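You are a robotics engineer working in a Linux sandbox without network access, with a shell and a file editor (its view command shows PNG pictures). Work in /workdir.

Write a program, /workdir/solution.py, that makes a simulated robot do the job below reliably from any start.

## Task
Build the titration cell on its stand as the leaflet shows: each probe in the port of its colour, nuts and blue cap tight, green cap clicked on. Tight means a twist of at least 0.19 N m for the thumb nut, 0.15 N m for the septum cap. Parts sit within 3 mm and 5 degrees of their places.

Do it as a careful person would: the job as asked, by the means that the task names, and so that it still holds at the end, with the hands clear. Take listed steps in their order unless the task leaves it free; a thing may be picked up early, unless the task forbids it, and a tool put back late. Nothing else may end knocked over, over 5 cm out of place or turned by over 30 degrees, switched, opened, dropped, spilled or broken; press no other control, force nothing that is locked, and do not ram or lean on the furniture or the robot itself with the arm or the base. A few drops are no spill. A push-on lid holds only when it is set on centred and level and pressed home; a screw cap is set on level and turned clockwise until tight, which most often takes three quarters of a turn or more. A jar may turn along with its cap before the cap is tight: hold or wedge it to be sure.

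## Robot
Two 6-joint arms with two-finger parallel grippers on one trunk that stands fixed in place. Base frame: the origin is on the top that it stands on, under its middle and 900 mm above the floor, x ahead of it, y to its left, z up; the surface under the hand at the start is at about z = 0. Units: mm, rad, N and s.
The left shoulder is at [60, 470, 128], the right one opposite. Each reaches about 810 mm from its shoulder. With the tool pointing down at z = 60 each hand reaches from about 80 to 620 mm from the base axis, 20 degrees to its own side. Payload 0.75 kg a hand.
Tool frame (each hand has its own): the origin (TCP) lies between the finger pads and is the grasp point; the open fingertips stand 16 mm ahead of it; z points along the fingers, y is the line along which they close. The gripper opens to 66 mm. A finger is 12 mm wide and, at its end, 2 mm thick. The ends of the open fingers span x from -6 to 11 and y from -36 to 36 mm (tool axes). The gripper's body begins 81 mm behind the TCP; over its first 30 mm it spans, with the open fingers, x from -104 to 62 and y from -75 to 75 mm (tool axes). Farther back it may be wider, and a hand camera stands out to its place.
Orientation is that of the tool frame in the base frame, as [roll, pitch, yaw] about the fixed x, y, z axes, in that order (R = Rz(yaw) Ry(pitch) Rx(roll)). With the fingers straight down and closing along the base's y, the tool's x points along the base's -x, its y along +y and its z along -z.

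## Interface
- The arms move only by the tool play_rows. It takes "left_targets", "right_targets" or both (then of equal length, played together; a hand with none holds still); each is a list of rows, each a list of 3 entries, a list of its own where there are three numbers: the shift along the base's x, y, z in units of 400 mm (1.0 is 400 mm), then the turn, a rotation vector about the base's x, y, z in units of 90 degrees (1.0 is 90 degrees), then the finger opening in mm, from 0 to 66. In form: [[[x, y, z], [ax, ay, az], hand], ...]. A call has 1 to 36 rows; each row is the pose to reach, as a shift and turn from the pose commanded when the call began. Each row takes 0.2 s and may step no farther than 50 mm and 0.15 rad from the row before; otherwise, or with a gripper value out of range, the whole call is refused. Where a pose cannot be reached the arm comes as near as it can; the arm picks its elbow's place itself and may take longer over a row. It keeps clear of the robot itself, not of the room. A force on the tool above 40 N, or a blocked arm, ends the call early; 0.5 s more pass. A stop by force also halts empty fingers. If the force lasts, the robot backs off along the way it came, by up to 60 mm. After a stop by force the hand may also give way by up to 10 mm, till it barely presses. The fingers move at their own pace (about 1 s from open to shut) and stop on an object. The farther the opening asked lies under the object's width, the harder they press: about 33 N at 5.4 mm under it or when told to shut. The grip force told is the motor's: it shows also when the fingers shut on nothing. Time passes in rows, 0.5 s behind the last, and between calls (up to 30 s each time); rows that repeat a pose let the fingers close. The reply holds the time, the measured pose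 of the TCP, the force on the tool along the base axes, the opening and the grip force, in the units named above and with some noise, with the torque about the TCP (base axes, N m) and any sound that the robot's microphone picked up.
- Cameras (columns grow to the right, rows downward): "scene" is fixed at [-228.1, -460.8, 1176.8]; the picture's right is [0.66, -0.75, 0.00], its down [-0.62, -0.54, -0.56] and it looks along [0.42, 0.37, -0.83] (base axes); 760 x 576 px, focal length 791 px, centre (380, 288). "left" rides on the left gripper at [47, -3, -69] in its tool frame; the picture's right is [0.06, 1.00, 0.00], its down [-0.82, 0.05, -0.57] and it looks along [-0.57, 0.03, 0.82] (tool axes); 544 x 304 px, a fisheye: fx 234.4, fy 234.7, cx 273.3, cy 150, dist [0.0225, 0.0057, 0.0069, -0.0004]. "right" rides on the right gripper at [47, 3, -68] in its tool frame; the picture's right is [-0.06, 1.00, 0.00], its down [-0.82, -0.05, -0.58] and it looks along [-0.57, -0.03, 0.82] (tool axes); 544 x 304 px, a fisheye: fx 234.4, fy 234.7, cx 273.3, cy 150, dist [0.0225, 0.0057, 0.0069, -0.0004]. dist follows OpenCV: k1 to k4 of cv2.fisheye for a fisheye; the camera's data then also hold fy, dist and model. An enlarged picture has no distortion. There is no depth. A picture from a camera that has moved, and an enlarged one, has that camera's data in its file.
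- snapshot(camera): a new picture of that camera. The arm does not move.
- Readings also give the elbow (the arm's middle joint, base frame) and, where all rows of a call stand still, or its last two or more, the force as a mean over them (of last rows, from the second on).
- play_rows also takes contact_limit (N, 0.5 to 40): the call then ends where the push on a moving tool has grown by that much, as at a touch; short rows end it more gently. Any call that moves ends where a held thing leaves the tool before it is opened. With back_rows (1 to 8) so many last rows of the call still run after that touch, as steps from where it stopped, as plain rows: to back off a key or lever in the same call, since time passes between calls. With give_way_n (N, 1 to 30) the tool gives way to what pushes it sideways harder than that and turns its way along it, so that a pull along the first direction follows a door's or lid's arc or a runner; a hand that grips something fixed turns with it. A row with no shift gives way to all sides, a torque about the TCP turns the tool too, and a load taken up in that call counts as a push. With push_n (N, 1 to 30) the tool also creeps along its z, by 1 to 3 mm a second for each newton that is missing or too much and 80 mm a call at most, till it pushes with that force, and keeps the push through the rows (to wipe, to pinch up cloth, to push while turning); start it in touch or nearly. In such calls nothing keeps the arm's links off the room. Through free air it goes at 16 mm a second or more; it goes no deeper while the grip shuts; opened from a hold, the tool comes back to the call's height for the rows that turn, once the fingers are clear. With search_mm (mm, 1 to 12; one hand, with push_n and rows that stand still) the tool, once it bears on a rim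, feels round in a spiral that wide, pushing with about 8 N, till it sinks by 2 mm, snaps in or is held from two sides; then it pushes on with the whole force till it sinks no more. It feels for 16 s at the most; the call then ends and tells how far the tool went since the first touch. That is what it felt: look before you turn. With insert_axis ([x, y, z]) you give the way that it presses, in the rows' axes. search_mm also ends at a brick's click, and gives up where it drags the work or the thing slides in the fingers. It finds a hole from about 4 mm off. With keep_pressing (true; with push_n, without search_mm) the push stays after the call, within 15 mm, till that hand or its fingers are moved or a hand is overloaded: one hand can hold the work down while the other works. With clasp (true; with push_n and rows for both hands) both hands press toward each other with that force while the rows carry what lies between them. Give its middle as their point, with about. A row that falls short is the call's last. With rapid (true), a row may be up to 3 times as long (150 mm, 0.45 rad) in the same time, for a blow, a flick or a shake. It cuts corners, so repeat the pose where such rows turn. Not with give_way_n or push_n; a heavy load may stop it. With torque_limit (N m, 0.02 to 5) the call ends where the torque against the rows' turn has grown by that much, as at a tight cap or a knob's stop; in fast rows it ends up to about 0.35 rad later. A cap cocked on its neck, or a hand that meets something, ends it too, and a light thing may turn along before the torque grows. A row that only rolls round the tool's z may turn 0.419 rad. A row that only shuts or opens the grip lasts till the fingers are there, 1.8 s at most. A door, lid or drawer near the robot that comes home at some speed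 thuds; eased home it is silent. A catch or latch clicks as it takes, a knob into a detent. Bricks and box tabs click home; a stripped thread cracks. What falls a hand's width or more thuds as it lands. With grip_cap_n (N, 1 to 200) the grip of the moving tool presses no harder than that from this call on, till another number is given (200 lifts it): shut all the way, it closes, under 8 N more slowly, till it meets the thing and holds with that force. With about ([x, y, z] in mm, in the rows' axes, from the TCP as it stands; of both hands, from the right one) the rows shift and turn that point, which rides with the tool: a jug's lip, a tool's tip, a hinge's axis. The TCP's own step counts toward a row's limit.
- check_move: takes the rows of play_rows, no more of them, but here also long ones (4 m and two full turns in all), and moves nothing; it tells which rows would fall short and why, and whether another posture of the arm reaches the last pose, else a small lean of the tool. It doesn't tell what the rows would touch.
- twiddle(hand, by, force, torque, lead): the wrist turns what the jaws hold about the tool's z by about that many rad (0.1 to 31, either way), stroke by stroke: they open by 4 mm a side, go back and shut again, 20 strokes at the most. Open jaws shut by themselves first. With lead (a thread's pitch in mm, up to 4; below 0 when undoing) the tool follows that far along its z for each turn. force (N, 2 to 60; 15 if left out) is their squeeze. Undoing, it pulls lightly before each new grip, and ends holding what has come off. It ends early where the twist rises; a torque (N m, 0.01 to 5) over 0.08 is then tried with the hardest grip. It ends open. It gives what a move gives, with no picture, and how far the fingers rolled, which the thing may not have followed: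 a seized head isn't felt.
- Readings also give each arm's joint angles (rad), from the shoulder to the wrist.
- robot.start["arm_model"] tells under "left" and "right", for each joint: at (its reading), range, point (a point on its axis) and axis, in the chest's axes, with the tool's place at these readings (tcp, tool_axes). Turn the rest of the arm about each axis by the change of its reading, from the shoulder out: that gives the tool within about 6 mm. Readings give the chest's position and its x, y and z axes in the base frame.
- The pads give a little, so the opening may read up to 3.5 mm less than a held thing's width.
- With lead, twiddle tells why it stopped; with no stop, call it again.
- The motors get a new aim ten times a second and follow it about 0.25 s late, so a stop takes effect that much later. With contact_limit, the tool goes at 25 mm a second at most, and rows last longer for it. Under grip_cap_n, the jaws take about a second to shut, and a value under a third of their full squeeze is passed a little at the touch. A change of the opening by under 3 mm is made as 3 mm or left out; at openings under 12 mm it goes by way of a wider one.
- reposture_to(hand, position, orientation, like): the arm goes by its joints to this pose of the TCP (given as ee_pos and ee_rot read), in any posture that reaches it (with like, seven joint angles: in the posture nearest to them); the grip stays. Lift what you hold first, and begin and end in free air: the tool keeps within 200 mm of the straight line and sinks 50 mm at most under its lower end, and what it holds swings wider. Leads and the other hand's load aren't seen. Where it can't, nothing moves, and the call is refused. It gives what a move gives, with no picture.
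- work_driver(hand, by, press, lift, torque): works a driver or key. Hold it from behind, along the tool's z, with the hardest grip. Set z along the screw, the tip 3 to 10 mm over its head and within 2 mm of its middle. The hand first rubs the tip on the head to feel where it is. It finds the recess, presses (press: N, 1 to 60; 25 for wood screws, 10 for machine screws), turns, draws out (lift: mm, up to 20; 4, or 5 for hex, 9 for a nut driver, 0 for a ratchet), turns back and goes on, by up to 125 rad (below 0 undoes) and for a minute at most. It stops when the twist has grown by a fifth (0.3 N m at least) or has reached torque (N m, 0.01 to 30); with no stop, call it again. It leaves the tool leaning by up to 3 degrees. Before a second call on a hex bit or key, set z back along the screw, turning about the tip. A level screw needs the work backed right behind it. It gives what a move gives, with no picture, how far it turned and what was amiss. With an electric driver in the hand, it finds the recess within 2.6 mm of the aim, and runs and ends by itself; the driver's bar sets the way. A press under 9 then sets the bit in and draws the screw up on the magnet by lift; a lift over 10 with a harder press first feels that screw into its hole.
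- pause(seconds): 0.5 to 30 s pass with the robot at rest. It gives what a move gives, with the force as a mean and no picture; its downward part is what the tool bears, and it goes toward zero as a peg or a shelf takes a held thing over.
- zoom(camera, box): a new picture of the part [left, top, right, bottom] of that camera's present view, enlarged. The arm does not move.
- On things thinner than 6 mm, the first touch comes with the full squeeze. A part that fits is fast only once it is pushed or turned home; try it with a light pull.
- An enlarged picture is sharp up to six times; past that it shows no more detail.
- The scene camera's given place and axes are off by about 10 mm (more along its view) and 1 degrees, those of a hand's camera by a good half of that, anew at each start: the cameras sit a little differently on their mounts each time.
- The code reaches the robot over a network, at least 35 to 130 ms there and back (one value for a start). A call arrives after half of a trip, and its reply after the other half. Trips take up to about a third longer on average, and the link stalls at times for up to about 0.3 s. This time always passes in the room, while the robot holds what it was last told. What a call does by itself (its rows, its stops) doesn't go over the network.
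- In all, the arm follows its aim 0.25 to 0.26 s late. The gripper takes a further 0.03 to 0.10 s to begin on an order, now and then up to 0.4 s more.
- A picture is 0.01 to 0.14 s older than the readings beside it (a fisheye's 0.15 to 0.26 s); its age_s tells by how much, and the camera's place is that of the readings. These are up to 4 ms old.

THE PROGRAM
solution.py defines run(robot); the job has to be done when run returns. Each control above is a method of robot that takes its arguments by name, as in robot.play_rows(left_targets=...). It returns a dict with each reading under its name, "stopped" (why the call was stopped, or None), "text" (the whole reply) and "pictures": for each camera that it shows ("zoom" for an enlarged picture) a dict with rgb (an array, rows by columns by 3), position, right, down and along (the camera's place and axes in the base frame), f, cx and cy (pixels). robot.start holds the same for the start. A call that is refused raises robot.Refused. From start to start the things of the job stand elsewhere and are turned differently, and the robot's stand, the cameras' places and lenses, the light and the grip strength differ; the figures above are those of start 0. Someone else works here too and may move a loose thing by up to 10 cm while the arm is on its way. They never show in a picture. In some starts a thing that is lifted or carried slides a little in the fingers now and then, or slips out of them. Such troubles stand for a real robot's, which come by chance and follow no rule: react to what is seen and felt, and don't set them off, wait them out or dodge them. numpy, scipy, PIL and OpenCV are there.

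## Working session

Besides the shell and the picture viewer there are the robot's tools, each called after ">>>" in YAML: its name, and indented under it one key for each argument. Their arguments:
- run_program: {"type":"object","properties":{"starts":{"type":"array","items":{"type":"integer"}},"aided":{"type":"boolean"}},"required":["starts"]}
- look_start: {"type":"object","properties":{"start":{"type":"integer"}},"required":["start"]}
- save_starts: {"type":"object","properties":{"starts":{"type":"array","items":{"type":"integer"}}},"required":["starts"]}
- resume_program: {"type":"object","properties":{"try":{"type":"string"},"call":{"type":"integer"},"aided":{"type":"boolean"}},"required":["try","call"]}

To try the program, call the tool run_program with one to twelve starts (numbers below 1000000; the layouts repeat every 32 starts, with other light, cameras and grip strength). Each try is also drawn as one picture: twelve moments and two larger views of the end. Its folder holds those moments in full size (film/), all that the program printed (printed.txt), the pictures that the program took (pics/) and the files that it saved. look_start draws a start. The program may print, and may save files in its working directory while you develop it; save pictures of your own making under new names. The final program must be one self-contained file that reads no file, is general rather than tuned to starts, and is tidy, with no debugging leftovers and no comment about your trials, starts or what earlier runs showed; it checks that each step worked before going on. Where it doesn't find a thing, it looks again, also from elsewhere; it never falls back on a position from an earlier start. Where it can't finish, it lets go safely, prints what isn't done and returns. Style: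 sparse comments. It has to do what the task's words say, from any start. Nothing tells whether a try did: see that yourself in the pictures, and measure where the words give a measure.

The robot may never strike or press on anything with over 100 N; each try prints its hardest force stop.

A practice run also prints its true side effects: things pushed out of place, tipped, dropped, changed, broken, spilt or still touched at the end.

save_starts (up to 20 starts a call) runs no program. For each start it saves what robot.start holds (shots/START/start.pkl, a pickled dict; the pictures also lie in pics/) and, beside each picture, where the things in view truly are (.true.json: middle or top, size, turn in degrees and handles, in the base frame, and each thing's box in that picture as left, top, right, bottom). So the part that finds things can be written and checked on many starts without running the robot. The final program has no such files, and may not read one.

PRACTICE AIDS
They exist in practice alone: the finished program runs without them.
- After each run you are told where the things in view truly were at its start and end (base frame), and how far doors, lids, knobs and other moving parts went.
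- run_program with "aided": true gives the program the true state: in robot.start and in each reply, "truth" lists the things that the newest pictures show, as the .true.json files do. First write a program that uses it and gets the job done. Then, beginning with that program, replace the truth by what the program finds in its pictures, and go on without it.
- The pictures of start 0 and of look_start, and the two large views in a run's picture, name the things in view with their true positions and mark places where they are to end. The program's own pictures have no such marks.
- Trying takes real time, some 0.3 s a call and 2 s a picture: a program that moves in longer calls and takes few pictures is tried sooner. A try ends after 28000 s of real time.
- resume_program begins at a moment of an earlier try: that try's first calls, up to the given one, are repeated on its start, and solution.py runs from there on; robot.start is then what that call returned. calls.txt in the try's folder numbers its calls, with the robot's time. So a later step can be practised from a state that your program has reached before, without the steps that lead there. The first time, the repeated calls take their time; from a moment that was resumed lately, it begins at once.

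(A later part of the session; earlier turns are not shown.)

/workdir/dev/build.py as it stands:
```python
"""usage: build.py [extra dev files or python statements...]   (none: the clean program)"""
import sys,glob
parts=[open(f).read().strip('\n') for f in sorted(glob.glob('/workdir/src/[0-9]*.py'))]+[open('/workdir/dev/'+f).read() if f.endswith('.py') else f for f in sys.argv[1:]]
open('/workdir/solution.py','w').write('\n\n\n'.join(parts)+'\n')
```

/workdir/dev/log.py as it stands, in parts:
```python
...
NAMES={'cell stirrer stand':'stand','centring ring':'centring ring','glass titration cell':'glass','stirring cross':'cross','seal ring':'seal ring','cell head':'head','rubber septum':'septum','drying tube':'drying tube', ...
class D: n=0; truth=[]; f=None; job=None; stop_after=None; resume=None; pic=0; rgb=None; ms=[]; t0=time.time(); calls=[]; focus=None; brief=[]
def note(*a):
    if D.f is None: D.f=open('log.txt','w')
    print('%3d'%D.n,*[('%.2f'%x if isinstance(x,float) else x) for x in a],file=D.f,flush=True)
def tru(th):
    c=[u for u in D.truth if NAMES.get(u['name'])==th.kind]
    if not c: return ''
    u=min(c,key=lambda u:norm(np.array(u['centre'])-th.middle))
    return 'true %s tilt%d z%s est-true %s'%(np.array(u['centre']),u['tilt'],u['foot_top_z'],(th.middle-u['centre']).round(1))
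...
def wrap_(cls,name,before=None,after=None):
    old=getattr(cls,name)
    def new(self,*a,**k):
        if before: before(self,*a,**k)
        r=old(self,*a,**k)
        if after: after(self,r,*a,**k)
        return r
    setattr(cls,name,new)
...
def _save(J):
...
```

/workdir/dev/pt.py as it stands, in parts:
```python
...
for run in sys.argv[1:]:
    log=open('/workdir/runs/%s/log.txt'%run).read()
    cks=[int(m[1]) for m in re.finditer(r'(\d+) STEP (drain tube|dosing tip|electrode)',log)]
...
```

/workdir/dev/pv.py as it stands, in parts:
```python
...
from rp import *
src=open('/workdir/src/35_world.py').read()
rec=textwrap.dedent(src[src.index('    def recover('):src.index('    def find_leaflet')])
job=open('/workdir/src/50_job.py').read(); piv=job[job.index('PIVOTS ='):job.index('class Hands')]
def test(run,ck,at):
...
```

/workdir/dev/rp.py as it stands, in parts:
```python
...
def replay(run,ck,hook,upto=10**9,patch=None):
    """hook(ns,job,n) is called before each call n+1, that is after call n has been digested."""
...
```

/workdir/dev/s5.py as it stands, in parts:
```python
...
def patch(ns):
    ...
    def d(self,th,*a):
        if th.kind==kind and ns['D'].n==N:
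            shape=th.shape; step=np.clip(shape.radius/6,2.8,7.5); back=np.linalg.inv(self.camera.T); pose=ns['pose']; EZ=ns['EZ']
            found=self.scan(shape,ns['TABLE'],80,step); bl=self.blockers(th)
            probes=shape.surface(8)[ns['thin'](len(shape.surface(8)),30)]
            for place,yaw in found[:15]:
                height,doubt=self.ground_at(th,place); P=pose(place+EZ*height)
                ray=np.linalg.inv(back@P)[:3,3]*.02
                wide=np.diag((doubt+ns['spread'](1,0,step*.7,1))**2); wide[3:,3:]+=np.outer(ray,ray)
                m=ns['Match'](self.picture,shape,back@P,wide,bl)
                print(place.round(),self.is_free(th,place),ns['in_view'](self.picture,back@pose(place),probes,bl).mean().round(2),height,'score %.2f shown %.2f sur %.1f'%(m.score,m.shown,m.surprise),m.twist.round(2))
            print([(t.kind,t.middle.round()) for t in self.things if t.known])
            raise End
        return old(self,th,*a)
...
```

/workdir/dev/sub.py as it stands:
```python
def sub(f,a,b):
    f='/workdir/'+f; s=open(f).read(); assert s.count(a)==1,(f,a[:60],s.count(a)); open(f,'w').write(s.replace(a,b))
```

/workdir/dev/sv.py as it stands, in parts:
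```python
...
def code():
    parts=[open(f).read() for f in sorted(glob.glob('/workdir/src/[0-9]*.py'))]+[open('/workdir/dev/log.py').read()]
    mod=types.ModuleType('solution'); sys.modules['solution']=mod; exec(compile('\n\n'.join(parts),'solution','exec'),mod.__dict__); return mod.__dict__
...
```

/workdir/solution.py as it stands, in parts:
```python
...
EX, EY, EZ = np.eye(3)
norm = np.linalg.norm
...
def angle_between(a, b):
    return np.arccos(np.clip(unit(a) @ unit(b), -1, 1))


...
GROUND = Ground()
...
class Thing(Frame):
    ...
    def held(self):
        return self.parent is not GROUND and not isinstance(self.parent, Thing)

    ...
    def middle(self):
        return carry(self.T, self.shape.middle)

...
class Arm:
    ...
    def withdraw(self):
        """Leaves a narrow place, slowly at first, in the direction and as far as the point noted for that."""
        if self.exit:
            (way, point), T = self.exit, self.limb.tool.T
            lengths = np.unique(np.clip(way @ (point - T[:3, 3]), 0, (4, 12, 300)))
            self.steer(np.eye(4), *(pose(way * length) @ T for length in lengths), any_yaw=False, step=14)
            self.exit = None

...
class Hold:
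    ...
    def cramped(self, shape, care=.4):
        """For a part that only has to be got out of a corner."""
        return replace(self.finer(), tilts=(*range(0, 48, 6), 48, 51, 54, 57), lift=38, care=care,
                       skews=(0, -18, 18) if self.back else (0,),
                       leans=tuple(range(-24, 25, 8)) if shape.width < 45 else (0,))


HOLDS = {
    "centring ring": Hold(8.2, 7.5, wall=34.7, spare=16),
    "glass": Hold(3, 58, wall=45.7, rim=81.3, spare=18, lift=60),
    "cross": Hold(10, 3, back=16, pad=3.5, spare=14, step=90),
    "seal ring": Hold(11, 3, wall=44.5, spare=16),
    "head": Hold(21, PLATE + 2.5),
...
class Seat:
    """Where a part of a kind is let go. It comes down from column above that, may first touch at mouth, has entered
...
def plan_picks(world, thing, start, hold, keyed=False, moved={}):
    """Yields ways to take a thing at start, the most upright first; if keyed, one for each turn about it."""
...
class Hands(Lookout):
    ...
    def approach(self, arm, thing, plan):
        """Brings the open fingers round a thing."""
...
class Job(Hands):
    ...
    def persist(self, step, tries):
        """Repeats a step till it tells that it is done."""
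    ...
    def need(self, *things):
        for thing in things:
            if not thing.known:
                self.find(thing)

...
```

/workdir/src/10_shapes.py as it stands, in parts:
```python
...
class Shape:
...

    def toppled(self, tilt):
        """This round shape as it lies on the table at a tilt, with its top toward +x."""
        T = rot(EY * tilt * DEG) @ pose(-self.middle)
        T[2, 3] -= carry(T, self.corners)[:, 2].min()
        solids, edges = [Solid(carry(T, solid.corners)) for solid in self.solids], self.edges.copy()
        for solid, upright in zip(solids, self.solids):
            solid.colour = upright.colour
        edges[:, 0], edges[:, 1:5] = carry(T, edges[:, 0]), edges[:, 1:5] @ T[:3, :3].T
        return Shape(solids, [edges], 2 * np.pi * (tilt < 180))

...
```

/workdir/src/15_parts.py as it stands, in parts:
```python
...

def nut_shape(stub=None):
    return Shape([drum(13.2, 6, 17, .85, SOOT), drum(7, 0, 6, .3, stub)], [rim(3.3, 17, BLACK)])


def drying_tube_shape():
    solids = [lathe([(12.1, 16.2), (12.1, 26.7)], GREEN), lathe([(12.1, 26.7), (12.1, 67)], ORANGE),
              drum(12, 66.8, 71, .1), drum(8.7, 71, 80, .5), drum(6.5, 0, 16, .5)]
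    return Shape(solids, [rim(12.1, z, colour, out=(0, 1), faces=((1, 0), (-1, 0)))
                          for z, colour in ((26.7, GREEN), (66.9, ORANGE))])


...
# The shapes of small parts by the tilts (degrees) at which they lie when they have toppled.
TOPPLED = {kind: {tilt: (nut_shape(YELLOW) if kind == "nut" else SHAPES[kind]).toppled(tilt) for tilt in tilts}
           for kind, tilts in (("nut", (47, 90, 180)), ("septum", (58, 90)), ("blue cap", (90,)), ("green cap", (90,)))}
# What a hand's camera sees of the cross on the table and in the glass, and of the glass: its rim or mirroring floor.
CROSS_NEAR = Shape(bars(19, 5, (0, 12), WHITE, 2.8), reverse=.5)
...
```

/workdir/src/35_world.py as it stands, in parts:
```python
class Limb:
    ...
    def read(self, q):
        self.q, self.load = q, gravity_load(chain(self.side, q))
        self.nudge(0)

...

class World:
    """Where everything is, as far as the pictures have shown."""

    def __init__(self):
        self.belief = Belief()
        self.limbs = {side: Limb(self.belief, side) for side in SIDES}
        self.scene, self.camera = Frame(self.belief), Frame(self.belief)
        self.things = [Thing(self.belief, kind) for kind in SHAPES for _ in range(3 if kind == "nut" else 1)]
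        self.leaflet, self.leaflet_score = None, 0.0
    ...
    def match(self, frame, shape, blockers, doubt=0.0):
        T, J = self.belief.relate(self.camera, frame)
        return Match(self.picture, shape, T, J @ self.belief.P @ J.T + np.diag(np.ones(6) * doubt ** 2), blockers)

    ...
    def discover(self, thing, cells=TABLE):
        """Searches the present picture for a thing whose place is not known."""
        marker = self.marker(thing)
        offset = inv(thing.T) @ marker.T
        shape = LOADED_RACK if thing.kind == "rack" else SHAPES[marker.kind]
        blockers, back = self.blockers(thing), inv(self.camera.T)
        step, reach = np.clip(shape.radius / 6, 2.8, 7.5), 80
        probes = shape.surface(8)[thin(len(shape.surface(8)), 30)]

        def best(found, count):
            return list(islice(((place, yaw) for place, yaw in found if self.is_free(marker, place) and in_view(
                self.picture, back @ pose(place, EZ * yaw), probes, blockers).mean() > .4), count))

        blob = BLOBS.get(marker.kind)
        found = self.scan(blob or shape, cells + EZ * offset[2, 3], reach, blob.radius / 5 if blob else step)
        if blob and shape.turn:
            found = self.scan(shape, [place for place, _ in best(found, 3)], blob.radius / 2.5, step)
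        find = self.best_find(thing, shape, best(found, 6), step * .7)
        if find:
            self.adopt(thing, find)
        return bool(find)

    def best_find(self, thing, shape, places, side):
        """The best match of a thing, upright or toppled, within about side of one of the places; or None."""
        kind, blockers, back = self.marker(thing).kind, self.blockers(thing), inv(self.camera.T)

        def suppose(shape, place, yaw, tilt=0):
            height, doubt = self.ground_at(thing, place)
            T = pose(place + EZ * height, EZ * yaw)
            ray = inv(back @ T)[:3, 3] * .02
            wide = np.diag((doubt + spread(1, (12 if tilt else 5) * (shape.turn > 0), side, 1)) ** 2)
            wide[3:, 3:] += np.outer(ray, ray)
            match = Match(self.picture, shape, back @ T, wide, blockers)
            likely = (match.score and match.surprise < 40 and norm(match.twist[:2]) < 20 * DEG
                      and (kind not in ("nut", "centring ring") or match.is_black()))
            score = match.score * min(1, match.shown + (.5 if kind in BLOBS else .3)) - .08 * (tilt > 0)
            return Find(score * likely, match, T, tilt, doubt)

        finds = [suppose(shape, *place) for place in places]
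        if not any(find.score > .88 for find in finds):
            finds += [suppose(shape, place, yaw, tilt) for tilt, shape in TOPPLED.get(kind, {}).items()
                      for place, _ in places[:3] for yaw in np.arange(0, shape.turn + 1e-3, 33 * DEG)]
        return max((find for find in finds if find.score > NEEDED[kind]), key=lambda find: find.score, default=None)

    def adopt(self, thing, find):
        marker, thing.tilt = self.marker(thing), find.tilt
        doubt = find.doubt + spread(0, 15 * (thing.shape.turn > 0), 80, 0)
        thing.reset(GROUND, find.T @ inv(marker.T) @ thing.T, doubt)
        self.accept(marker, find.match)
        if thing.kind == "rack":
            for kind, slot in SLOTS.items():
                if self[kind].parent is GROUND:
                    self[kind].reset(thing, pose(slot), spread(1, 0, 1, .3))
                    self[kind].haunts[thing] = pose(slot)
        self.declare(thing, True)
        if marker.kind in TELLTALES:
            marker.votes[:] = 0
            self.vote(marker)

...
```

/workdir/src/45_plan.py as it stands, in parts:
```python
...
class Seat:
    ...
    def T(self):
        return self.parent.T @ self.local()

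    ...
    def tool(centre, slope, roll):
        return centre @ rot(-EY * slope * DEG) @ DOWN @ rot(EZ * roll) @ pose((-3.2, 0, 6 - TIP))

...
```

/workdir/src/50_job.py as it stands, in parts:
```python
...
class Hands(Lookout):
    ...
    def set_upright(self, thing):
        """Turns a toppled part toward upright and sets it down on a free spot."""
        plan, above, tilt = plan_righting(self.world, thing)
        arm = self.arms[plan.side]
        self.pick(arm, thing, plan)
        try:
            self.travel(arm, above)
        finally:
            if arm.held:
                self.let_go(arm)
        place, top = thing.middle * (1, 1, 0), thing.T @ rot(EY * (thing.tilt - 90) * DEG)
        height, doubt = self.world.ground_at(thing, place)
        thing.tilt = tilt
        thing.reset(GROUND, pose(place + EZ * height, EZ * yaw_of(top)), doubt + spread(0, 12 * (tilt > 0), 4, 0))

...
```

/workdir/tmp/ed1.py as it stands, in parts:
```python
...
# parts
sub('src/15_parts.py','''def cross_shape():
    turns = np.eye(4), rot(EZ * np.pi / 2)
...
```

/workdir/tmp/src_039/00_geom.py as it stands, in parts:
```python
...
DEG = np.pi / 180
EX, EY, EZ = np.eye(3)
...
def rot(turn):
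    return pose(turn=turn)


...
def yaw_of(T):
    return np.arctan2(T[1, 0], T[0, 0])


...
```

```bash
cd /workdir/dev; cat > ../tmp/ed.py <<'E'
from sub import sub
sub('src/50_job.py','''        place, top = thing.middle * (1, 1, 0), thing.T @ rot(EY * (thing.tilt - 90) * DEG)
''','''        place, yaw = thing.middle * (1, 1, 0), np.arctan2(-thing.T[0, 1], thing.T[1, 1])
''')
sub('src/50_job.py','EZ * yaw_of(top)), doubt','EZ * yaw), doubt')
E
PYTHONPATH=. python ../tmp/ed.py
cat > rc.py <<'E'
"""rc.py RUN..: scores of upright and toppled guesses at the close looks of logged runs."""
from rp import *
import re,time,textwrap
def piece(f,start,end):
    s=open('/workdir/src/'+f).read(); a=s.index(start); return textwrap.dedent(s[a:s.index(end,a)])
def patch(ns):
    exec(piece('10_shapes.py','    def toppled','[edges], 2')+'[edges], 2 * np.pi * (tilt < 180))',ns); ns['Shape'].toppled=ns['toppled']
    exec(piece('15_parts.py','def nut_shape','def drying'),ns); exec(piece('15_parts.py','TOPPLED =','# What a hand'),ns)
    exec(piece('35_world.py','Find =','class World'),ns)
    exec(piece('35_world.py','    def best_find','    def adopt').replace('> .88','> 9').replace('return max((','return finds; max(('),ns)
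    old=ns['Lookout'].look_at
    def look_at(J,source,*p):
        r=old(J,source,*p); fr=sys._getframe(1); th=fr.f_locals.get('thing')
        if fr.f_code.co_name=='sight' and source!='scene' and th.kind in ns['TOPPLED'] and th.parent is ns['GROUND']:
            t=time.time(); F=ns['best_find'](J.world,th,th.shape,[(th.middle*(1,1,0),0)],2.5)
            best={}
            for f in F: best[f.tilt]=max(best.get(f.tilt,0),f.score)
            m=max(v for k,v in best.items() if k)
            print(RUN,ns['D'].n,th.kind,'shown %.2f'%F[0].match.shown,{k:round(v*100) for k,v in best.items()},'%.1fs'%(time.time()-t),'FALSE' if m>max(best[0],.72) and best[0]<=.88 else 'near' if m>best[0]-.06 and m>.68 else '',flush=True)
        return r
    ns['Lookout'].look_at=look_at
for RUN in sys.argv[1:]:
    cks=sorted(int(f[-8:-4].strip('_')) for f in glob.glob('/workdir/runs/%s/ck_*.pkl'%RUN))
    log=open('/workdir/runs/%s/log.txt'%RUN).read()
    for n,k in re.findall(r'(\d+) STEP (nut|septum|blue cap|green cap)',log):
        ends=[int(m) for m in re.findall(r'(\d+) PLACE '+k,log) if int(m)>int(n)]
        if ends:
            try: replay(RUN,int(n),lambda *a:None,ends[0],patch)
            except AssertionError as e: print('mismatch',RUN,n,e)
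E
(timeout 560 python rc.py 038_start66 038_start69 038_start72 038_start74 038_start75 038_start76 > ../tmp/a.txt 2>&1 &  timeout 560 python rc.py 038_start78 038_start80 038_start82 038_start83 038_start99 038_start100 > ../tmp/b.txt 2>&1; wait); cat ../tmp/a.txt ../tmp/b.txt | awk '{print}' | cut -c5- | head -150
```

```text
start66 209 nut shown 1.00 {0: 90, 47: 64, 90: 30, 180: 54} 0.3s 
start66 211 nut shown 1.00 {0: 96, 47: 56, 90: 52, 180: 54} 0.3s 
start66 273 nut shown 1.00 {0: 94, 47: 65, 90: 44, 180: 55} 0.3s 
start66 275 nut shown 1.00 {0: 100, 47: 46, 90: 52, 180: 57} 0.3s 
start66 343 nut shown 1.00 {0: 88, 47: 60, 90: 27, 180: 51} 0.3s 
start66 345 nut shown 1.00 {0: 86, 47: 60, 90: 35, 180: 38} 0.3s 
start66 494 septum shown 1.00 {0: 100, 58: 82, 90: 63} 0.3s 
start66 496 septum shown 1.00 {0: 99, 58: 69, 90: 60} 0.3s 
start66 524 blue cap shown 1.00 {0: 95, 90: 29} 0.2s 
start66 526 blue cap shown 1.00 {0: 94, 90: 32} 0.2s 
start66 691 green cap shown 1.00 {0: 96, 90: 51} 0.1s 
start66 693 green cap shown 1.00 {0: 95, 90: 56} 0.2s 
start69 207 nut shown 1.00 {0: 99, 47: 47, 90: 46, 180: 57} 0.5s 
start69 209 nut shown 1.00 {0: 96, 47: 52, 90: 51, 180: 54} 0.5s 
start69 295 nut shown 0.64 {0: 83, 47: 45, 90: 51, 180: 43} 0.4s 
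start69 297 nut shown 1.00 {0: 87, 47: 49, 90: 50, 180: 33} 0.5s 
start69 364 nut shown 0.91 {0: 93, 47: 66, 90: 36, 180: 54} 0.3s 
start69 366 nut shown 1.00 {0: 98, 47: 53, 90: 52, 180: 54} 0.3s 
start69 526 septum shown 1.00 {0: 100, 58: 82, 90: 65} 0.3s 
start69 528 septum shown 1.00 {0: 100, 58: 75, 90: 65} 0.3s 
start69 554 blue cap shown 0.70 {0: 100, 90: 57} 0.2s 
start69 556 blue cap shown 1.00 {0: 99, 90: 42} 0.2s 
start69 730 green cap shown 1.00 {0: 91, 90: 32} 0.2s 
start69 732 green cap shown 1.00 {0: 96, 90: 34} 0.2s 
start72 206 nut shown 1.00 {0: 87, 47: 57, 90: 32, 180: 52} 0.3s 
start72 208 nut shown 1.00 {0: 89, 47: 64, 90: 41, 180: 37} 0.3s 
start72 259 nut shown 1.00 {0: 93, 47: 62, 90: 34, 180: 57} 0.3s 
start72 261 nut shown 1.00 {0: 95, 47: 67, 90: 42, 180: 58} 0.3s 
start72 322 nut shown 1.00 {0: 90, 47: 55, 90: 26, 180: 53} 0.3s 
start72 324 nut shown 1.00 {0: 90, 47: 61, 90: 33, 180: 40} 0.4s 
start72 501 septum shown 1.00 {0: 100, 58: 80, 90: 68} 0.3s 
start72 503 septum shown 1.00 {0: 99, 58: 71, 90: 65} 0.3s 
start72 526 blue cap shown 1.00 {0: 93, 90: 36} 0.2s 
start72 528 blue cap shown 1.00 {0: 92, 90: 42} 0.2s 
start72 705 green cap shown 0.47 {0: 77, 90: 63} 0.1s 
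start72 707 green cap shown 1.00 {0: 97, 90: 40} 0.2s 
start74 217 nut shown 1.00 {0: 73, 47: 62, 90: 40, 180: 38} 0.4s 
start74 219 nut shown 1.00 {0: 76, 47: 69, 90: 52, 180: 50} 0.4s 
start74 278 nut shown 1.00 {0: 91, 47: 61, 90: 28, 180: 54} 0.4s 
start74 280 nut shown 1.00 {0: 90, 47: 68, 90: 37, 180: 56} 0.4s 
start74 332 nut shown 1.00 {0: 82, 47: 59, 90: 27, 180: 52} 0.4s 
start74 334 nut shown 1.00 {0: 86, 47: 65, 90: 39, 180: 57} 0.4s 
start74 487 septum shown 1.00 {0: 98, 58: 85, 90: 62} 0.3s 
start74 489 septum shown 1.00 {0: 98, 58: 74, 90: 74} 0.3s 
start74 512 blue cap shown 1.00 {0: 93, 90: 31} 0.2s 
start74 514 blue cap shown 1.00 {0: 83, 90: 47} 0.2s 
start74 746 green cap shown 1.00 {0: 100, 90: 35} 0.2s 
start74 747 green cap shown 1.00 {0: 100, 90: 36} 0.2s 
start74 749 green cap shown 1.00 {0: 100, 90: 37} 0.2s 
start75 243 nut shown 1.00 {0: 73, 47: 63, 90: 24, 180: 35} 0.4s 
start75 245 nut shown 1.00 {0: 14, 47: 9, 90: 26, 180: 4} 0.4s 
start75 246 nut shown 1.00 {0: 11, 47: 11, 90: 28, 180: 3} 0.4s 
start75 247 nut shown 1.00 {0: 16, 47: 9, 90: 28, 180: 1} 0.3s 
start75 252 nut shown 1.00 {0: 91, 47: 59, 90: 23, 180: 52} 0.3s 
start75 254 nut shown 1.00 {0: 91, 47: 65, 90: 44, 180: 53} 0.4s 
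start75 317 nut shown 1.00 {0: 90, 47: 64, 90: 44, 180: 53} 0.4s 
start75 319 nut shown 1.00 {0: 99, 47: 43, 90: 42, 180: 54} 0.4s 
start75 411 nut shown 1.00 {0: 93, 47: 66, 90: 49, 180: 54} 0.3s 
start75 413 nut shown 1.00 {0: 99, 47: 45, 90: 45, 180: 54} 0.3s 
start75 575 septum shown 1.00 {0: 100, 58: 85, 90: 55} 0.3s 
start75 577 septum shown 1.00 {0: 100, 58: 73, 90: 65} 0.3s 
start75 625 blue cap shown 0.82 {0: 95, 90: 52} 0.2s 
start75 627 blue cap shown 1.00 {0: 96, 90: 40} 0.2s 
start75 794 green cap shown 1.00 {0: 93, 90: 30} 0.2s 
start75 796 green cap shown 1.00 {0: 94, 90: 41} 0.2s 
start76 194 nut shown 1.00 {0: 65, 47: 60, 90: 35, 180: 44} 0.3s 
start76 196 nut shown 1.00 {0: 91, 47: 47, 90: 50, 180: 49} 0.3s 
start76 261 nut shown 1.00 {0: 83, 47: 54, 90: 44, 180: 49} 0.3s 
start76 263 nut shown 1.00 {0: 82, 47: 43, 90: 41, 180: 49} 0.3s 
start76 328 nut shown 1.00 {0: 84, 47: 56, 90: 29, 180: 48} 0.3s 
start76 330 nut shown 1.00 {0: 85, 47: 65, 90: 41, 180: 42} 0.3s 
start76 505 septum shown 1.00 {0: 100, 58: 80, 90: 65} 0.2s 
start76 507 septum shown 1.00 {0: 99, 58: 65, 90: 57} 0.2s 
start76 531 blue cap shown 1.00 {0: 88, 90: 31} 0.1s 
start76 533 blue cap shown 1.00 {0: 91, 90: 42} 0.2s 
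start76 703 green cap shown 1.00 {0: 98, 90: 48} 0.2s 
start76 705 green cap shown 1.00 {0: 100, 90: 59} 0.1s 
start78 186 nut shown 1.00 {0: 83, 47: 58, 90: 32, 180: 53} 0.3s 
start78 188 nut shown 1.00 {0: 89, 47: 61, 90: 37, 180: 39} 0.4s 
start78 241 nut shown 1.00 {0: 65, 47: 55, 90: 46, 180: 43} 0.3s 
start78 243 nut shown 1.00 {0: 74, 47: 63, 90: 44, 180: 51} 0.4s 
start78 302 nut shown 1.00 {0: 91, 47: 63, 90: 35, 180: 55} 0.3s 
start78 304 nut shown 1.00 {0: 98, 47: 60, 90: 53, 180: 58} 0.3s 
start78 466 septum shown 1.00 {0: 98, 58: 81, 90: 63} 0.3s 
start78 468 septum shown 1.00 {0: 99, 58: 61, 90: 58} 0.2s 
start78 519 blue cap shown 1.00 {0: 91, 90: 27} 0.2s 
start78 521 blue cap shown 1.00 {0: 86, 90: 38} 0.2s 
start78 706 green cap shown 1.00 {0: 97, 90: 35} 0.2s 
start78 708 green cap shown 1.00 {0: 99, 90: 41} 0.2s 
start80 193 nut shown 1.00 {0: 65, 47: 47, 90: 28, 180: 37} 0.4s 
start80 195 nut shown 1.00 {0: 71, 47: 57, 90: 36, 180: 39} 0.4s 
start80 247 nut shown 1.00 {0: 88, 47: 62, 90: 29, 180: 53} 0.3s 
start80 249 nut shown 1.00 {0: 94, 47: 68, 90: 38, 180: 55} 0.4s 
start80 309 nut shown 1.00 {0: 94, 47: 69, 90: 37, 180: 56} 0.4s 
start80 311 nut shown 1.00 {0: 99, 47: 53, 90: 45, 180: 54} 0.4s 
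start80 483 septum shown 1.00 {0: 100, 58: 74, 90: 57} 0.3s 
start80 485 septum shown 1.00 {0: 100, 58: 79, 90: 60} 0.3s 
start80 505 blue cap shown 1.00 {0: 88, 90: 51} 0.2s 
start80 507 blue cap shown 1.00 {0: 89, 90: 51} 0.2s 
start80 670 green cap shown 1.00 {0: 98, 90: 60} 0.2s 
start80 672 green cap shown 1.00 {0: 100, 90: 62} 0.2s 
start82 205 nut shown 1.00 {0: 86, 47: 57, 90: 27, 180: 51} 0.3s 
start82 207 nut shown 1.00 {0: 86, 47: 61, 90: 31, 180: 34} 0.4s 
start82 261 nut shown 0.91 {0: 97, 47: 62, 90: 49, 180: 55} 0.4s 
start82 263 nut shown 1.00 {0: 100, 47: 36, 90: 47, 180: 55} 0.4s 
start82 329 nut shown 1.00 {0: 93, 47: 62, 90: 35, 180: 55} 0.4s 
start82 331 nut shown 1.00 {0: 92, 47: 60, 90: 49, 180: 55} 0.4s 
start82 486 septum shown 1.00 {0: 100, 58: 82, 90: 66} 0.3s 
start82 488 septum shown 1.00 {0: 99, 58: 73, 90: 63} 0.3s 
start82 510 blue cap shown 1.00 {0: 97, 90: 50} 0.2s 
start82 512 blue cap shown 1.00 {0: 99, 90: 44} 0.2s 
start82 686 green cap shown 0.58 {0: 87, 90: 66} 0.2s 
start82 688 green cap shown 1.00 {0: 100, 90: 46} 0.2s 
start83 260 nut shown 0.91 {0: 68, 47: 52, 90: 47, 180: 34} 0.3s 
start83 262 nut shown 0.92 {0: 68, 47: 54, 90: 49, 180: 38} 0.4s 
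start83 327 nut shown 1.00 {0: 86, 47: 56, 90: 29, 180: 53} 0.3s 
start83 329 nut shown 1.00 {0: 92, 47: 67, 90: 41, 180: 54} 0.4s 
start83 391 nut shown 1.00 {0: 78, 47: 56, 90: 24, 180: 49} 0.3s 
start83 393 nut shown 1.00 {0: 80, 47: 61, 90: 34, 180: 52} 0.3s 
start83 553 septum shown 1.00 {0: 100, 58: 82, 90: 58} 0.2s 
start83 555 septum shown 1.00 {0: 97, 58: 80, 90: 66} 0.3s 
start83 581 blue cap shown 1.00 {0: 86, 90: 37} 0.2s 
start83 583 blue cap shown 1.00 {0: 89, 90: 40} 0.2s 
start83 745 green cap shown 1.00 {0: 96, 90: 41} 0.2s 
start83 747 green cap shown 1.00 {0: 96, 90: 58} 0.2s 
start99 328 nut shown 1.00 {0: 81, 47: 58, 90: 28, 180: 50} 0.3s 
start99 330 nut shown 1.00 {0: 87, 47: 63, 90: 34, 180: 54} 0.3s 
start99 392 nut shown 1.00 {0: 92, 47: 62, 90: 31, 180: 55} 0.3s 
start99 394 nut shown 1.00 {0: 92, 47: 65, 90: 45, 180: 54} 0.4s 
start99 460 nut shown 1.00 {0: 93, 47: 60, 90: 31, 180: 38} 0.3s 
start99 462 nut shown 1.00 {0: 91, 47: 64, 90: 38, 180: 56} 0.4s 
start100 285 nut shown 1.00 {0: 90, 47: 63, 90: 37, 180: 54} 0.3s 
start100 287 nut shown 1.00 {0: 97, 47: 56, 90: 55, 180: 55} 0.4s 
start100 347 nut shown 1.00 {0: 85, 47: 64, 90: 66, 180: 52} 0.3s 
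start100 349 nut shown 1.00 {0: 94, 47: 54, 90: 59, 180: 53} 0.4s 
start100 437 nut shown 1.00 {0: 94, 47: 62, 90: 46, 180: 58} 0.3s 
start100 439 nut shown 1.00 {0: 99, 47: 52, 90: 42, 180: 56} 0.3s 
start100 607 septum shown 1.00 {0: 96, 58: 83, 90: 61} 0.2s 
start100 609 septum shown 1.00 {0: 98, 58: 73, 90: 67} 0.3s 
start100 634 blue cap shown 1.00 {0: 85, 90: 47} 0.2s 
start100 636 blue cap shown 1.00 {0: 94, 90: 41} 0.2s 
start100 867 green cap shown 0.52 {0: 81, 90: 67} 0.2s 
start100 869 green cap shown 1.00 {0: 100, 90: 46} 0.1s 
```

```bash
cd /workdir/dev; cat >> log.py <<'E'
_Find=Find
def Find(score,match,T,tilt,doubt):
    D.finds[tilt]=max(D.finds.get(tilt,0),round(score*100)); return _Find(score,match,T,tilt,doubt)
wrap_(World,'best_find',before=lambda W,*a:setattr(D,'finds',{}),after=lambda W,r,th,*a:(len(D.finds)>1 and (r or sys._getframe(2).f_code.co_name=='reconsider')) and note('   rests',th.kind,D.finds))
import sys
wrap_(World,'adopt',after=lambda W,r,th,f:note('ADOPT',th.kind,'tilt',th.tilt,'yaw %.0f'%(yaw_of(th.T)/DEG),th.middle.round(),tru(th)) if th.kind in TOPPLED else None)
wrap_(Hands,'set_upright',before=lambda J,th:(_save(J),note('RIGHT',th.kind,th.tilt,th.middle.round())),after=lambda J,r,th:note('RIGHTED',th.kind,th.tilt,th.middle.round()))
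wrap_(Hands,'let_go',before=lambda J,arm:(setattr(D,'seat',Seat('nut',GROUND,np.eye(4))),note('LETGO',arm.held.middle.round(1),'hand tilt %.0f'%(angle_between(arm.limb.tool.T[:3,2],-EZ)/DEG),arm.limb.angles)))
E
cat > right.py <<'E'
def _verify(J,th):
    def step():
        J.need(th)
        plan=next(p for hold in (HOLDS[th.kind],HOLDS[th.kind].cramped(th.shape)) for p in plan_picks(J.world,th,th.T,hold))
        J.approach(J.arms[plan.side],th,plan); J.arms[plan.side].withdraw()
        return True
    J.persist(step,6)
def _build(J):
    for th in J.world.things:
        c=[u for u in J.robot.start['truth']+D.truth if NAMES.get(u['name'])==th.kind and norm(th.middle-u['centre'])<15]
        if th.kind in TOPPLED and (th.tilt or not th.known or any(u['tilt']>30 for u in c)):
            try: _verify(J,th)
            except Trouble as t: print('failed',th.kind,t)
    J.todo=[]
Job.build=_build
E
cd ..; python dev/build.py log.py right.py; python -m py_compile solution.py
```

```text
(no output)
```

>>> run_program:
  starts: [27,123,155,20,116]
  aided: true

```text
start 27: the program ran to its end; ended at 245 s after 96 calls; force stops 0; side effects: none; picture: runs/043_start27/film.png
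truly, at the start (base frame, mm): cell stirrer stand middle [386.0, -60.0, 77.0], turned -177.0 degrees; centring ring middle [432.0, 132.0, 8.0], turned 162.0 degrees; glass titration cell middle [141.0, 44.0, 41.0], turned -167.0 degrees; stirring cross middle [95.0, -206.0, 6.0], turned 5.0 degrees; seal ring middle [161.0, 273.0, 6.0], turned 128.0 degrees; cell head middle [544.0, 298.0, 16.0], turned -62.0 degrees; rubber septum middle [333.0, -335.0, 11.0], turned 180.0 degrees; drying tube middle [420.0, -270.0, 101.0], turned -90.0 degrees; platinum electrode middle [420.0, -370.0, 67.0], turned -90.0 degrees; dosing tip middle [420.0, -320.0, 63.0], turned -90.0 degrees; drain tube middle [420.0, -220.0, 63.0], turned -90.0 degrees; thumb nut middle [208.0, -190.0, 12.0], turned -90.0 degrees; thumb nut middle [221.0, -319.0, 10.0], turned -78.0 degrees; thumb nut middle [548.0, -403.0, 9.0], turned 118.0 degrees; septum cap middle [490.0, -236.0, 11.0], turned -117.0 degrees; vent cap middle [501.0, -348.0, 10.0], turned 44.0 degrees
truly, at the end (base frame, mm): cell stirrer stand middle [386.0, -60.0, 77.0], turned -177.0 degrees; centring ring middle [432.0, 132.0, 8.0], turned 162.0 degrees; glass titration cell middle [141.0, 44.0, 41.0], turned -167.0 degrees; stirring cross middle [95.0, -206.0, 6.0], turned 5.0 degrees; seal ring middle [161.0, 273.0, 6.0], turned 128.0 degrees; cell head middle [544.0, 298.0, 16.0], turned -62.0 degrees; rubber septum middle [333.0, -335.0, 11.0], turned 180.0 degrees; drying tube middle [420.0, -270.0, 101.0], turned -90.0 degrees; platinum electrode middle [420.0, -370.0, 67.0], turned -90.0 degrees; dosing tip middle [420.0, -320.0, 63.0], turned -90.0 degrees; drain tube middle [420.0, -220.0, 63.0], turned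 -90.0 degrees; thumb nut middle [484.0, -640.0, 9.0], turned -128.0 degrees; thumb nut middle [515.0, -527.0, 9.0], turned -73.0 degrees; thumb nut middle [548.0, -403.0, 9.0], turned 118.0 degrees; septum cap middle [490.0, -236.0, 11.0], turned -117.0 degrees; vent cap middle [501.0, -348.0, 10.0], turned 44.0 degrees
Not done: centring ring, glass, cross, seal ring, head, nut, nut, nut, septum, blue cap, drain tube, dosing tip, electrode, drying tube, green cap
calls 96 cpu 37 real 215

start 123: the program ran to its end; ended at 257 s after 97 calls; force stops 0; side effects: none; picture: runs/043_start123/film.png
truly, at the start (base frame, mm): cell stirrer stand middle [386.0, -60.0, 77.0], turned -177.0 degrees; centring ring middle [432.0, 132.0, 8.0], turned 162.0 degrees; glass titration cell middle [141.0, 44.0, 41.0], turned -167.0 degrees; stirring cross middle [95.0, -206.0, 6.0], turned 5.0 degrees; seal ring middle [161.0, 273.0, 6.0], turned 128.0 degrees; cell head middle [544.0, 298.0, 16.0], turned -62.0 degrees; rubber septum middle [333.0, -335.0, 11.0], turned 180.0 degrees; drying tube middle [420.0, -270.0, 101.0], turned -90.0 degrees; platinum electrode middle [420.0, -370.0, 67.0], turned -90.0 degrees; dosing tip middle [420.0, -320.0, 63.0], turned -90.0 degrees; drain tube middle [420.0, -220.0, 63.0], turned -90.0 degrees; thumb nut middle [208.0, -190.0, 12.0], turned -90.0 degrees; thumb nut middle [221.0, -319.0, 10.0], turned -78.0 degrees; thumb nut middle [548.0, -403.0, 9.0], turned 118.0 degrees; septum cap middle [490.0, -236.0, 11.0], turned -117.0 degrees; vent cap middle [501.0, -348.0, 10.0], turned 44.0 degrees
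truly, at the end (base frame, mm): cell stirrer stand middle [386.0, -60.0, 77.0], turned -177.0 degrees; centring ring middle [432.0, 132.0, 8.0], turned 162.0 degrees; glass titration cell middle [141.0, 44.0, 41.0], turned -167.0 degrees; stirring cross middle [95.0, -206.0, 6.0], turned 5.0 degrees; seal ring middle [161.0, 273.0, 6.0], turned 128.0 degrees; cell head middle [544.0, 298.0, 16.0], turned -62.0 degrees; rubber septum middle [333.0, -335.0, 11.0], turned 180.0 degrees; drying tube middle [420.0, -270.0, 101.0], turned -90.0 degrees; platinum electrode middle [420.0, -370.0, 67.0], turned -90.0 degrees; dosing tip middle [420.0, -320.0, 63.0], turned -90.0 degrees; drain tube middle [420.0, -220.0, 63.0], turned -90.0 degrees; thumb nut middle [483.0, -639.0, 9.0], turned -127.0 degrees; thumb nut middle [513.0, -523.0, 9.0], turned -73.0 degrees; thumb nut middle [548.0, -403.0, 9.0], turned 118.0 degrees; septum cap middle [490.0, -236.0, 11.0], turned -117.0 degrees; vent cap middle [501.0, -348.0, 10.0], turned 44.0 degrees
Not done: centring ring, glass, cross, seal ring, head, nut, nut, nut, septum, blue cap, drain tube, dosing tip, electrode, drying tube, green cap
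calls 97 cpu 48 real 242

start 155: the program ran to its end; ended at 357 s after 135 calls; force stops 0; side effects: none; picture: runs/043_start155/film.png
truly, at the start (base frame, mm): cell stirrer stand middle [386.0, -60.0, 77.0], turned -177.0 degrees; centring ring middle [432.0, 132.0, 8.0], turned 162.0 degrees; glass titration cell middle [141.0, 44.0, 41.0], turned -167.0 degrees; stirring cross middle [95.0, -206.0, 6.0], turned 5.0 degrees; seal ring middle [161.0, 273.0, 6.0], turned 128.0 degrees; cell head middle [544.0, 298.0, 16.0], turned -62.0 degrees; rubber septum middle [333.0, -335.0, 11.0], turned 180.0 degrees; drying tube middle [420.0, -270.0, 101.0], turned -90.0 degrees; platinum electrode middle [420.0, -370.0, 67.0], turned -90.0 degrees; dosing tip middle [420.0, -320.0, 63.0], turned -90.0 degrees; drain tube middle [420.0, -220.0, 63.0], turned -90.0 degrees; thumb nut middle [208.0, -190.0, 12.0], turned -90.0 degrees; thumb nut middle [221.0, -319.0, 10.0], turned -78.0 degrees; thumb nut middle [548.0, -403.0, 9.0], turned 118.0 degrees; septum cap middle [490.0, -236.0, 11.0], turned -117.0 degrees; vent cap middle [501.0, -348.0, 10.0], turned 44.0 degrees
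truly, at the end (base frame, mm): cell stirrer stand middle [386.0, -60.0, 77.0], turned -177.0 degrees; centring ring middle [432.0, 132.0, 8.0], turned 162.0 degrees; glass titration cell middle [141.0, 44.0, 41.0], turned -167.0 degrees; stirring cross middle [95.0, -206.0, 6.0], turned 5.0 degrees; seal ring middle [161.0, 273.0, 6.0], turned 128.0 degrees; cell head middle [544.0, 298.0, 16.0], turned -62.0 degrees; rubber septum middle [333.0, -335.0, 11.0], turned 180.0 degrees; drying tube middle [420.0, -270.0, 101.0], turned -90.0 degrees; platinum electrode middle [420.0, -370.0, 67.0], turned -90.0 degrees; dosing tip middle [420.0, -320.0, 63.0], turned -90.0 degrees; drain tube middle [420.0, -220.0, 63.0], turned -90.0 degrees; thumb nut middle [517.0, -527.0, 9.0], turned -112.0 degrees; thumb nut middle [485.0, -638.0, 9.0], turned 111.0 degrees; thumb nut middle [548.0, -403.0, 9.0], turned 118.0 degrees; septum cap middle [512.0, -180.0, 11.0], turned -131.0 degrees; vent cap middle [501.0, -348.0, 10.0], turned 44.0 degrees
Not done: centring ring, glass, cross, seal ring, head, nut, nut, nut, septum, blue cap, drain tube, dosing tip, electrode, drying tube, green cap
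calls 135 cpu 69 real 324

start 20: the program ran to its end; ended at 177 s after 64 calls; force stops 0; side effects: none; picture: runs/043_start20/film.png
truly, at the start (base frame, mm): cell stirrer stand middle [639.0, -119.0, 77.0], turned -84.0 degrees; centring ring middle [459.0, -246.0, 8.0], turned -71.0 degrees; glass titration cell middle [613.0, -282.0, 41.0], turned 92.0 degrees; stirring cross middle [490.0, -37.0, 6.0], turned -131.0 degrees; seal ring middle [699.0, -452.0, 6.0], turned 45.0 degrees; cell head middle [302.0, -422.0, 16.0], turned -134.0 degrees; rubber septum middle [412.0, 10.0, 8.0], turned -17.0 degrees; drying tube middle [430.0, 120.0, 101.0], turned 90.0 degrees; platinum electrode middle [430.0, 220.0, 67.0], turned 90.0 degrees; dosing tip middle [430.0, 170.0, 63.0], turned 90.0 degrees; drain tube middle [430.0, 70.0, 63.0], turned 90.0 degrees; thumb nut middle [601.0, 325.0, 9.0], turned 57.0 degrees; thumb nut middle [479.0, -141.0, 9.0], turned 14.0 degrees; thumb nut middle [604.0, 130.0, 13.0], turned -76.0 degrees; septum cap middle [364.0, 156.0, 11.0], turned 133.0 degrees; vent cap middle [503.0, 157.0, 14.0], turned -29.0 degrees
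truly, at the end (base frame, mm): cell stirrer stand middle [639.0, -119.0, 77.0], turned -84.0 degrees; centring ring middle [459.0, -246.0, 8.0], turned -71.0 degrees; glass titration cell middle [613.0, -282.0, 41.0], turned 92.0 degrees; stirring cross middle [490.0, -37.0, 6.0], turned -131.0 degrees; seal ring middle [699.0, -452.0, 6.0], turned 45.0 degrees; cell head middle [302.0, -422.0, 16.0], turned -134.0 degrees; rubber septum middle [513.0, -527.0, 7.0], turned -98.0 degrees; drying tube middle [430.0, 120.0, 101.0], turned 90.0 degrees; platinum electrode middle [430.0, 220.0, 67.0], turned 90.0 degrees; dosing tip middle [430.0, 170.0, 63.0], turned 90.0 degrees; drain tube middle [430.0, 70.0, 63.0], turned 90.0 degrees; thumb nut middle [601.0, 325.0, 9.0], turned 57.0 degrees; thumb nut middle [479.0, -141.0, 9.0], turned 14.0 degrees; thumb nut middle [604.0, 130.0, 13.0], turned -76.0 degrees; septum cap middle [364.0, 156.0, 11.0], turned 133.0 degrees; vent cap middle [503.0, 157.0, 14.0], turned -29.0 degrees
Not done: centring ring, glass, cross, seal ring, head, nut, nut, nut, septum, blue cap, drain tube, dosing tip, electrode, drying tube, green cap
calls 64 cpu 33 real 163

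start 116: the program ran to its end; ended at 161 s after 56 calls; force stops 0; side effects: none; picture: runs/043_start116/film.png
truly, at the start (base frame, mm): cell stirrer stand middle [639.0, -119.0, 77.0], turned -84.0 degrees; centring ring middle [459.0, -246.0, 8.0], turned -71.0 degrees; glass titration cell middle [613.0, -282.0, 41.0], turned 92.0 degrees; stirring cross middle [490.0, -37.0, 6.0], turned -131.0 degrees; seal ring middle [699.0, -452.0, 6.0], turned 45.0 degrees; cell head middle [302.0, -422.0, 16.0], turned -134.0 degrees; rubber septum middle [412.0, 10.0, 8.0], turned -17.0 degrees; drying tube middle [430.0, 120.0, 101.0], turned 90.0 degrees; platinum electrode middle [430.0, 220.0, 67.0], turned 90.0 degrees; dosing tip middle [430.0, 170.0, 63.0], turned 90.0 degrees; drain tube middle [430.0, 70.0, 63.0], turned 90.0 degrees; thumb nut middle [601.0, 325.0, 9.0], turned 57.0 degrees; thumb nut middle [479.0, -141.0, 9.0], turned 14.0 degrees; thumb nut middle [604.0, 130.0, 13.0], turned -76.0 degrees; septum cap middle [364.0, 156.0, 11.0], turned 133.0 degrees; vent cap middle [503.0, 157.0, 14.0], turned -29.0 degrees
truly, at the end (base frame, mm): cell stirrer stand middle [639.0, -119.0, 77.0], turned -84.0 degrees; centring ring middle [459.0, -246.0, 8.0], turned -71.0 degrees; glass titration cell middle [613.0, -282.0, 41.0], turned 92.0 degrees; stirring cross middle [490.0, -37.0, 6.0], turned -131.0 degrees; seal ring middle [699.0, -452.0, 6.0], turned 45.0 degrees; cell head middle [302.0, -422.0, 16.0], turned -134.0 degrees; rubber septum middle [412.0, 10.0, 8.0], turned -17.0 degrees; drying tube middle [430.0, 120.0, 101.0], turned 90.0 degrees; platinum electrode middle [430.0, 220.0, 67.0], turned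 90.0 degrees; dosing tip middle [430.0, 170.0, 63.0], turned 90.0 degrees; drain tube middle [430.0, 70.0, 63.0], turned 90.0 degrees; thumb nut middle [601.0, 325.0, 9.0], turned 57.0 degrees; thumb nut middle [479.0, -141.0, 9.0], turned 14.0 degrees; thumb nut middle [604.0, 130.0, 13.0], turned -76.0 degrees; septum cap middle [364.0, 156.0, 11.0], turned 133.0 degrees; vent cap middle [503.0, 157.0, 14.0], turned -29.0 degrees
Not done: centring ring, glass, cross, seal ring, head, nut, nut, nut, septum, blue cap, drain tube, dosing tip, electrode, drying tube, green cap
calls 56 cpu 33 real 149
```

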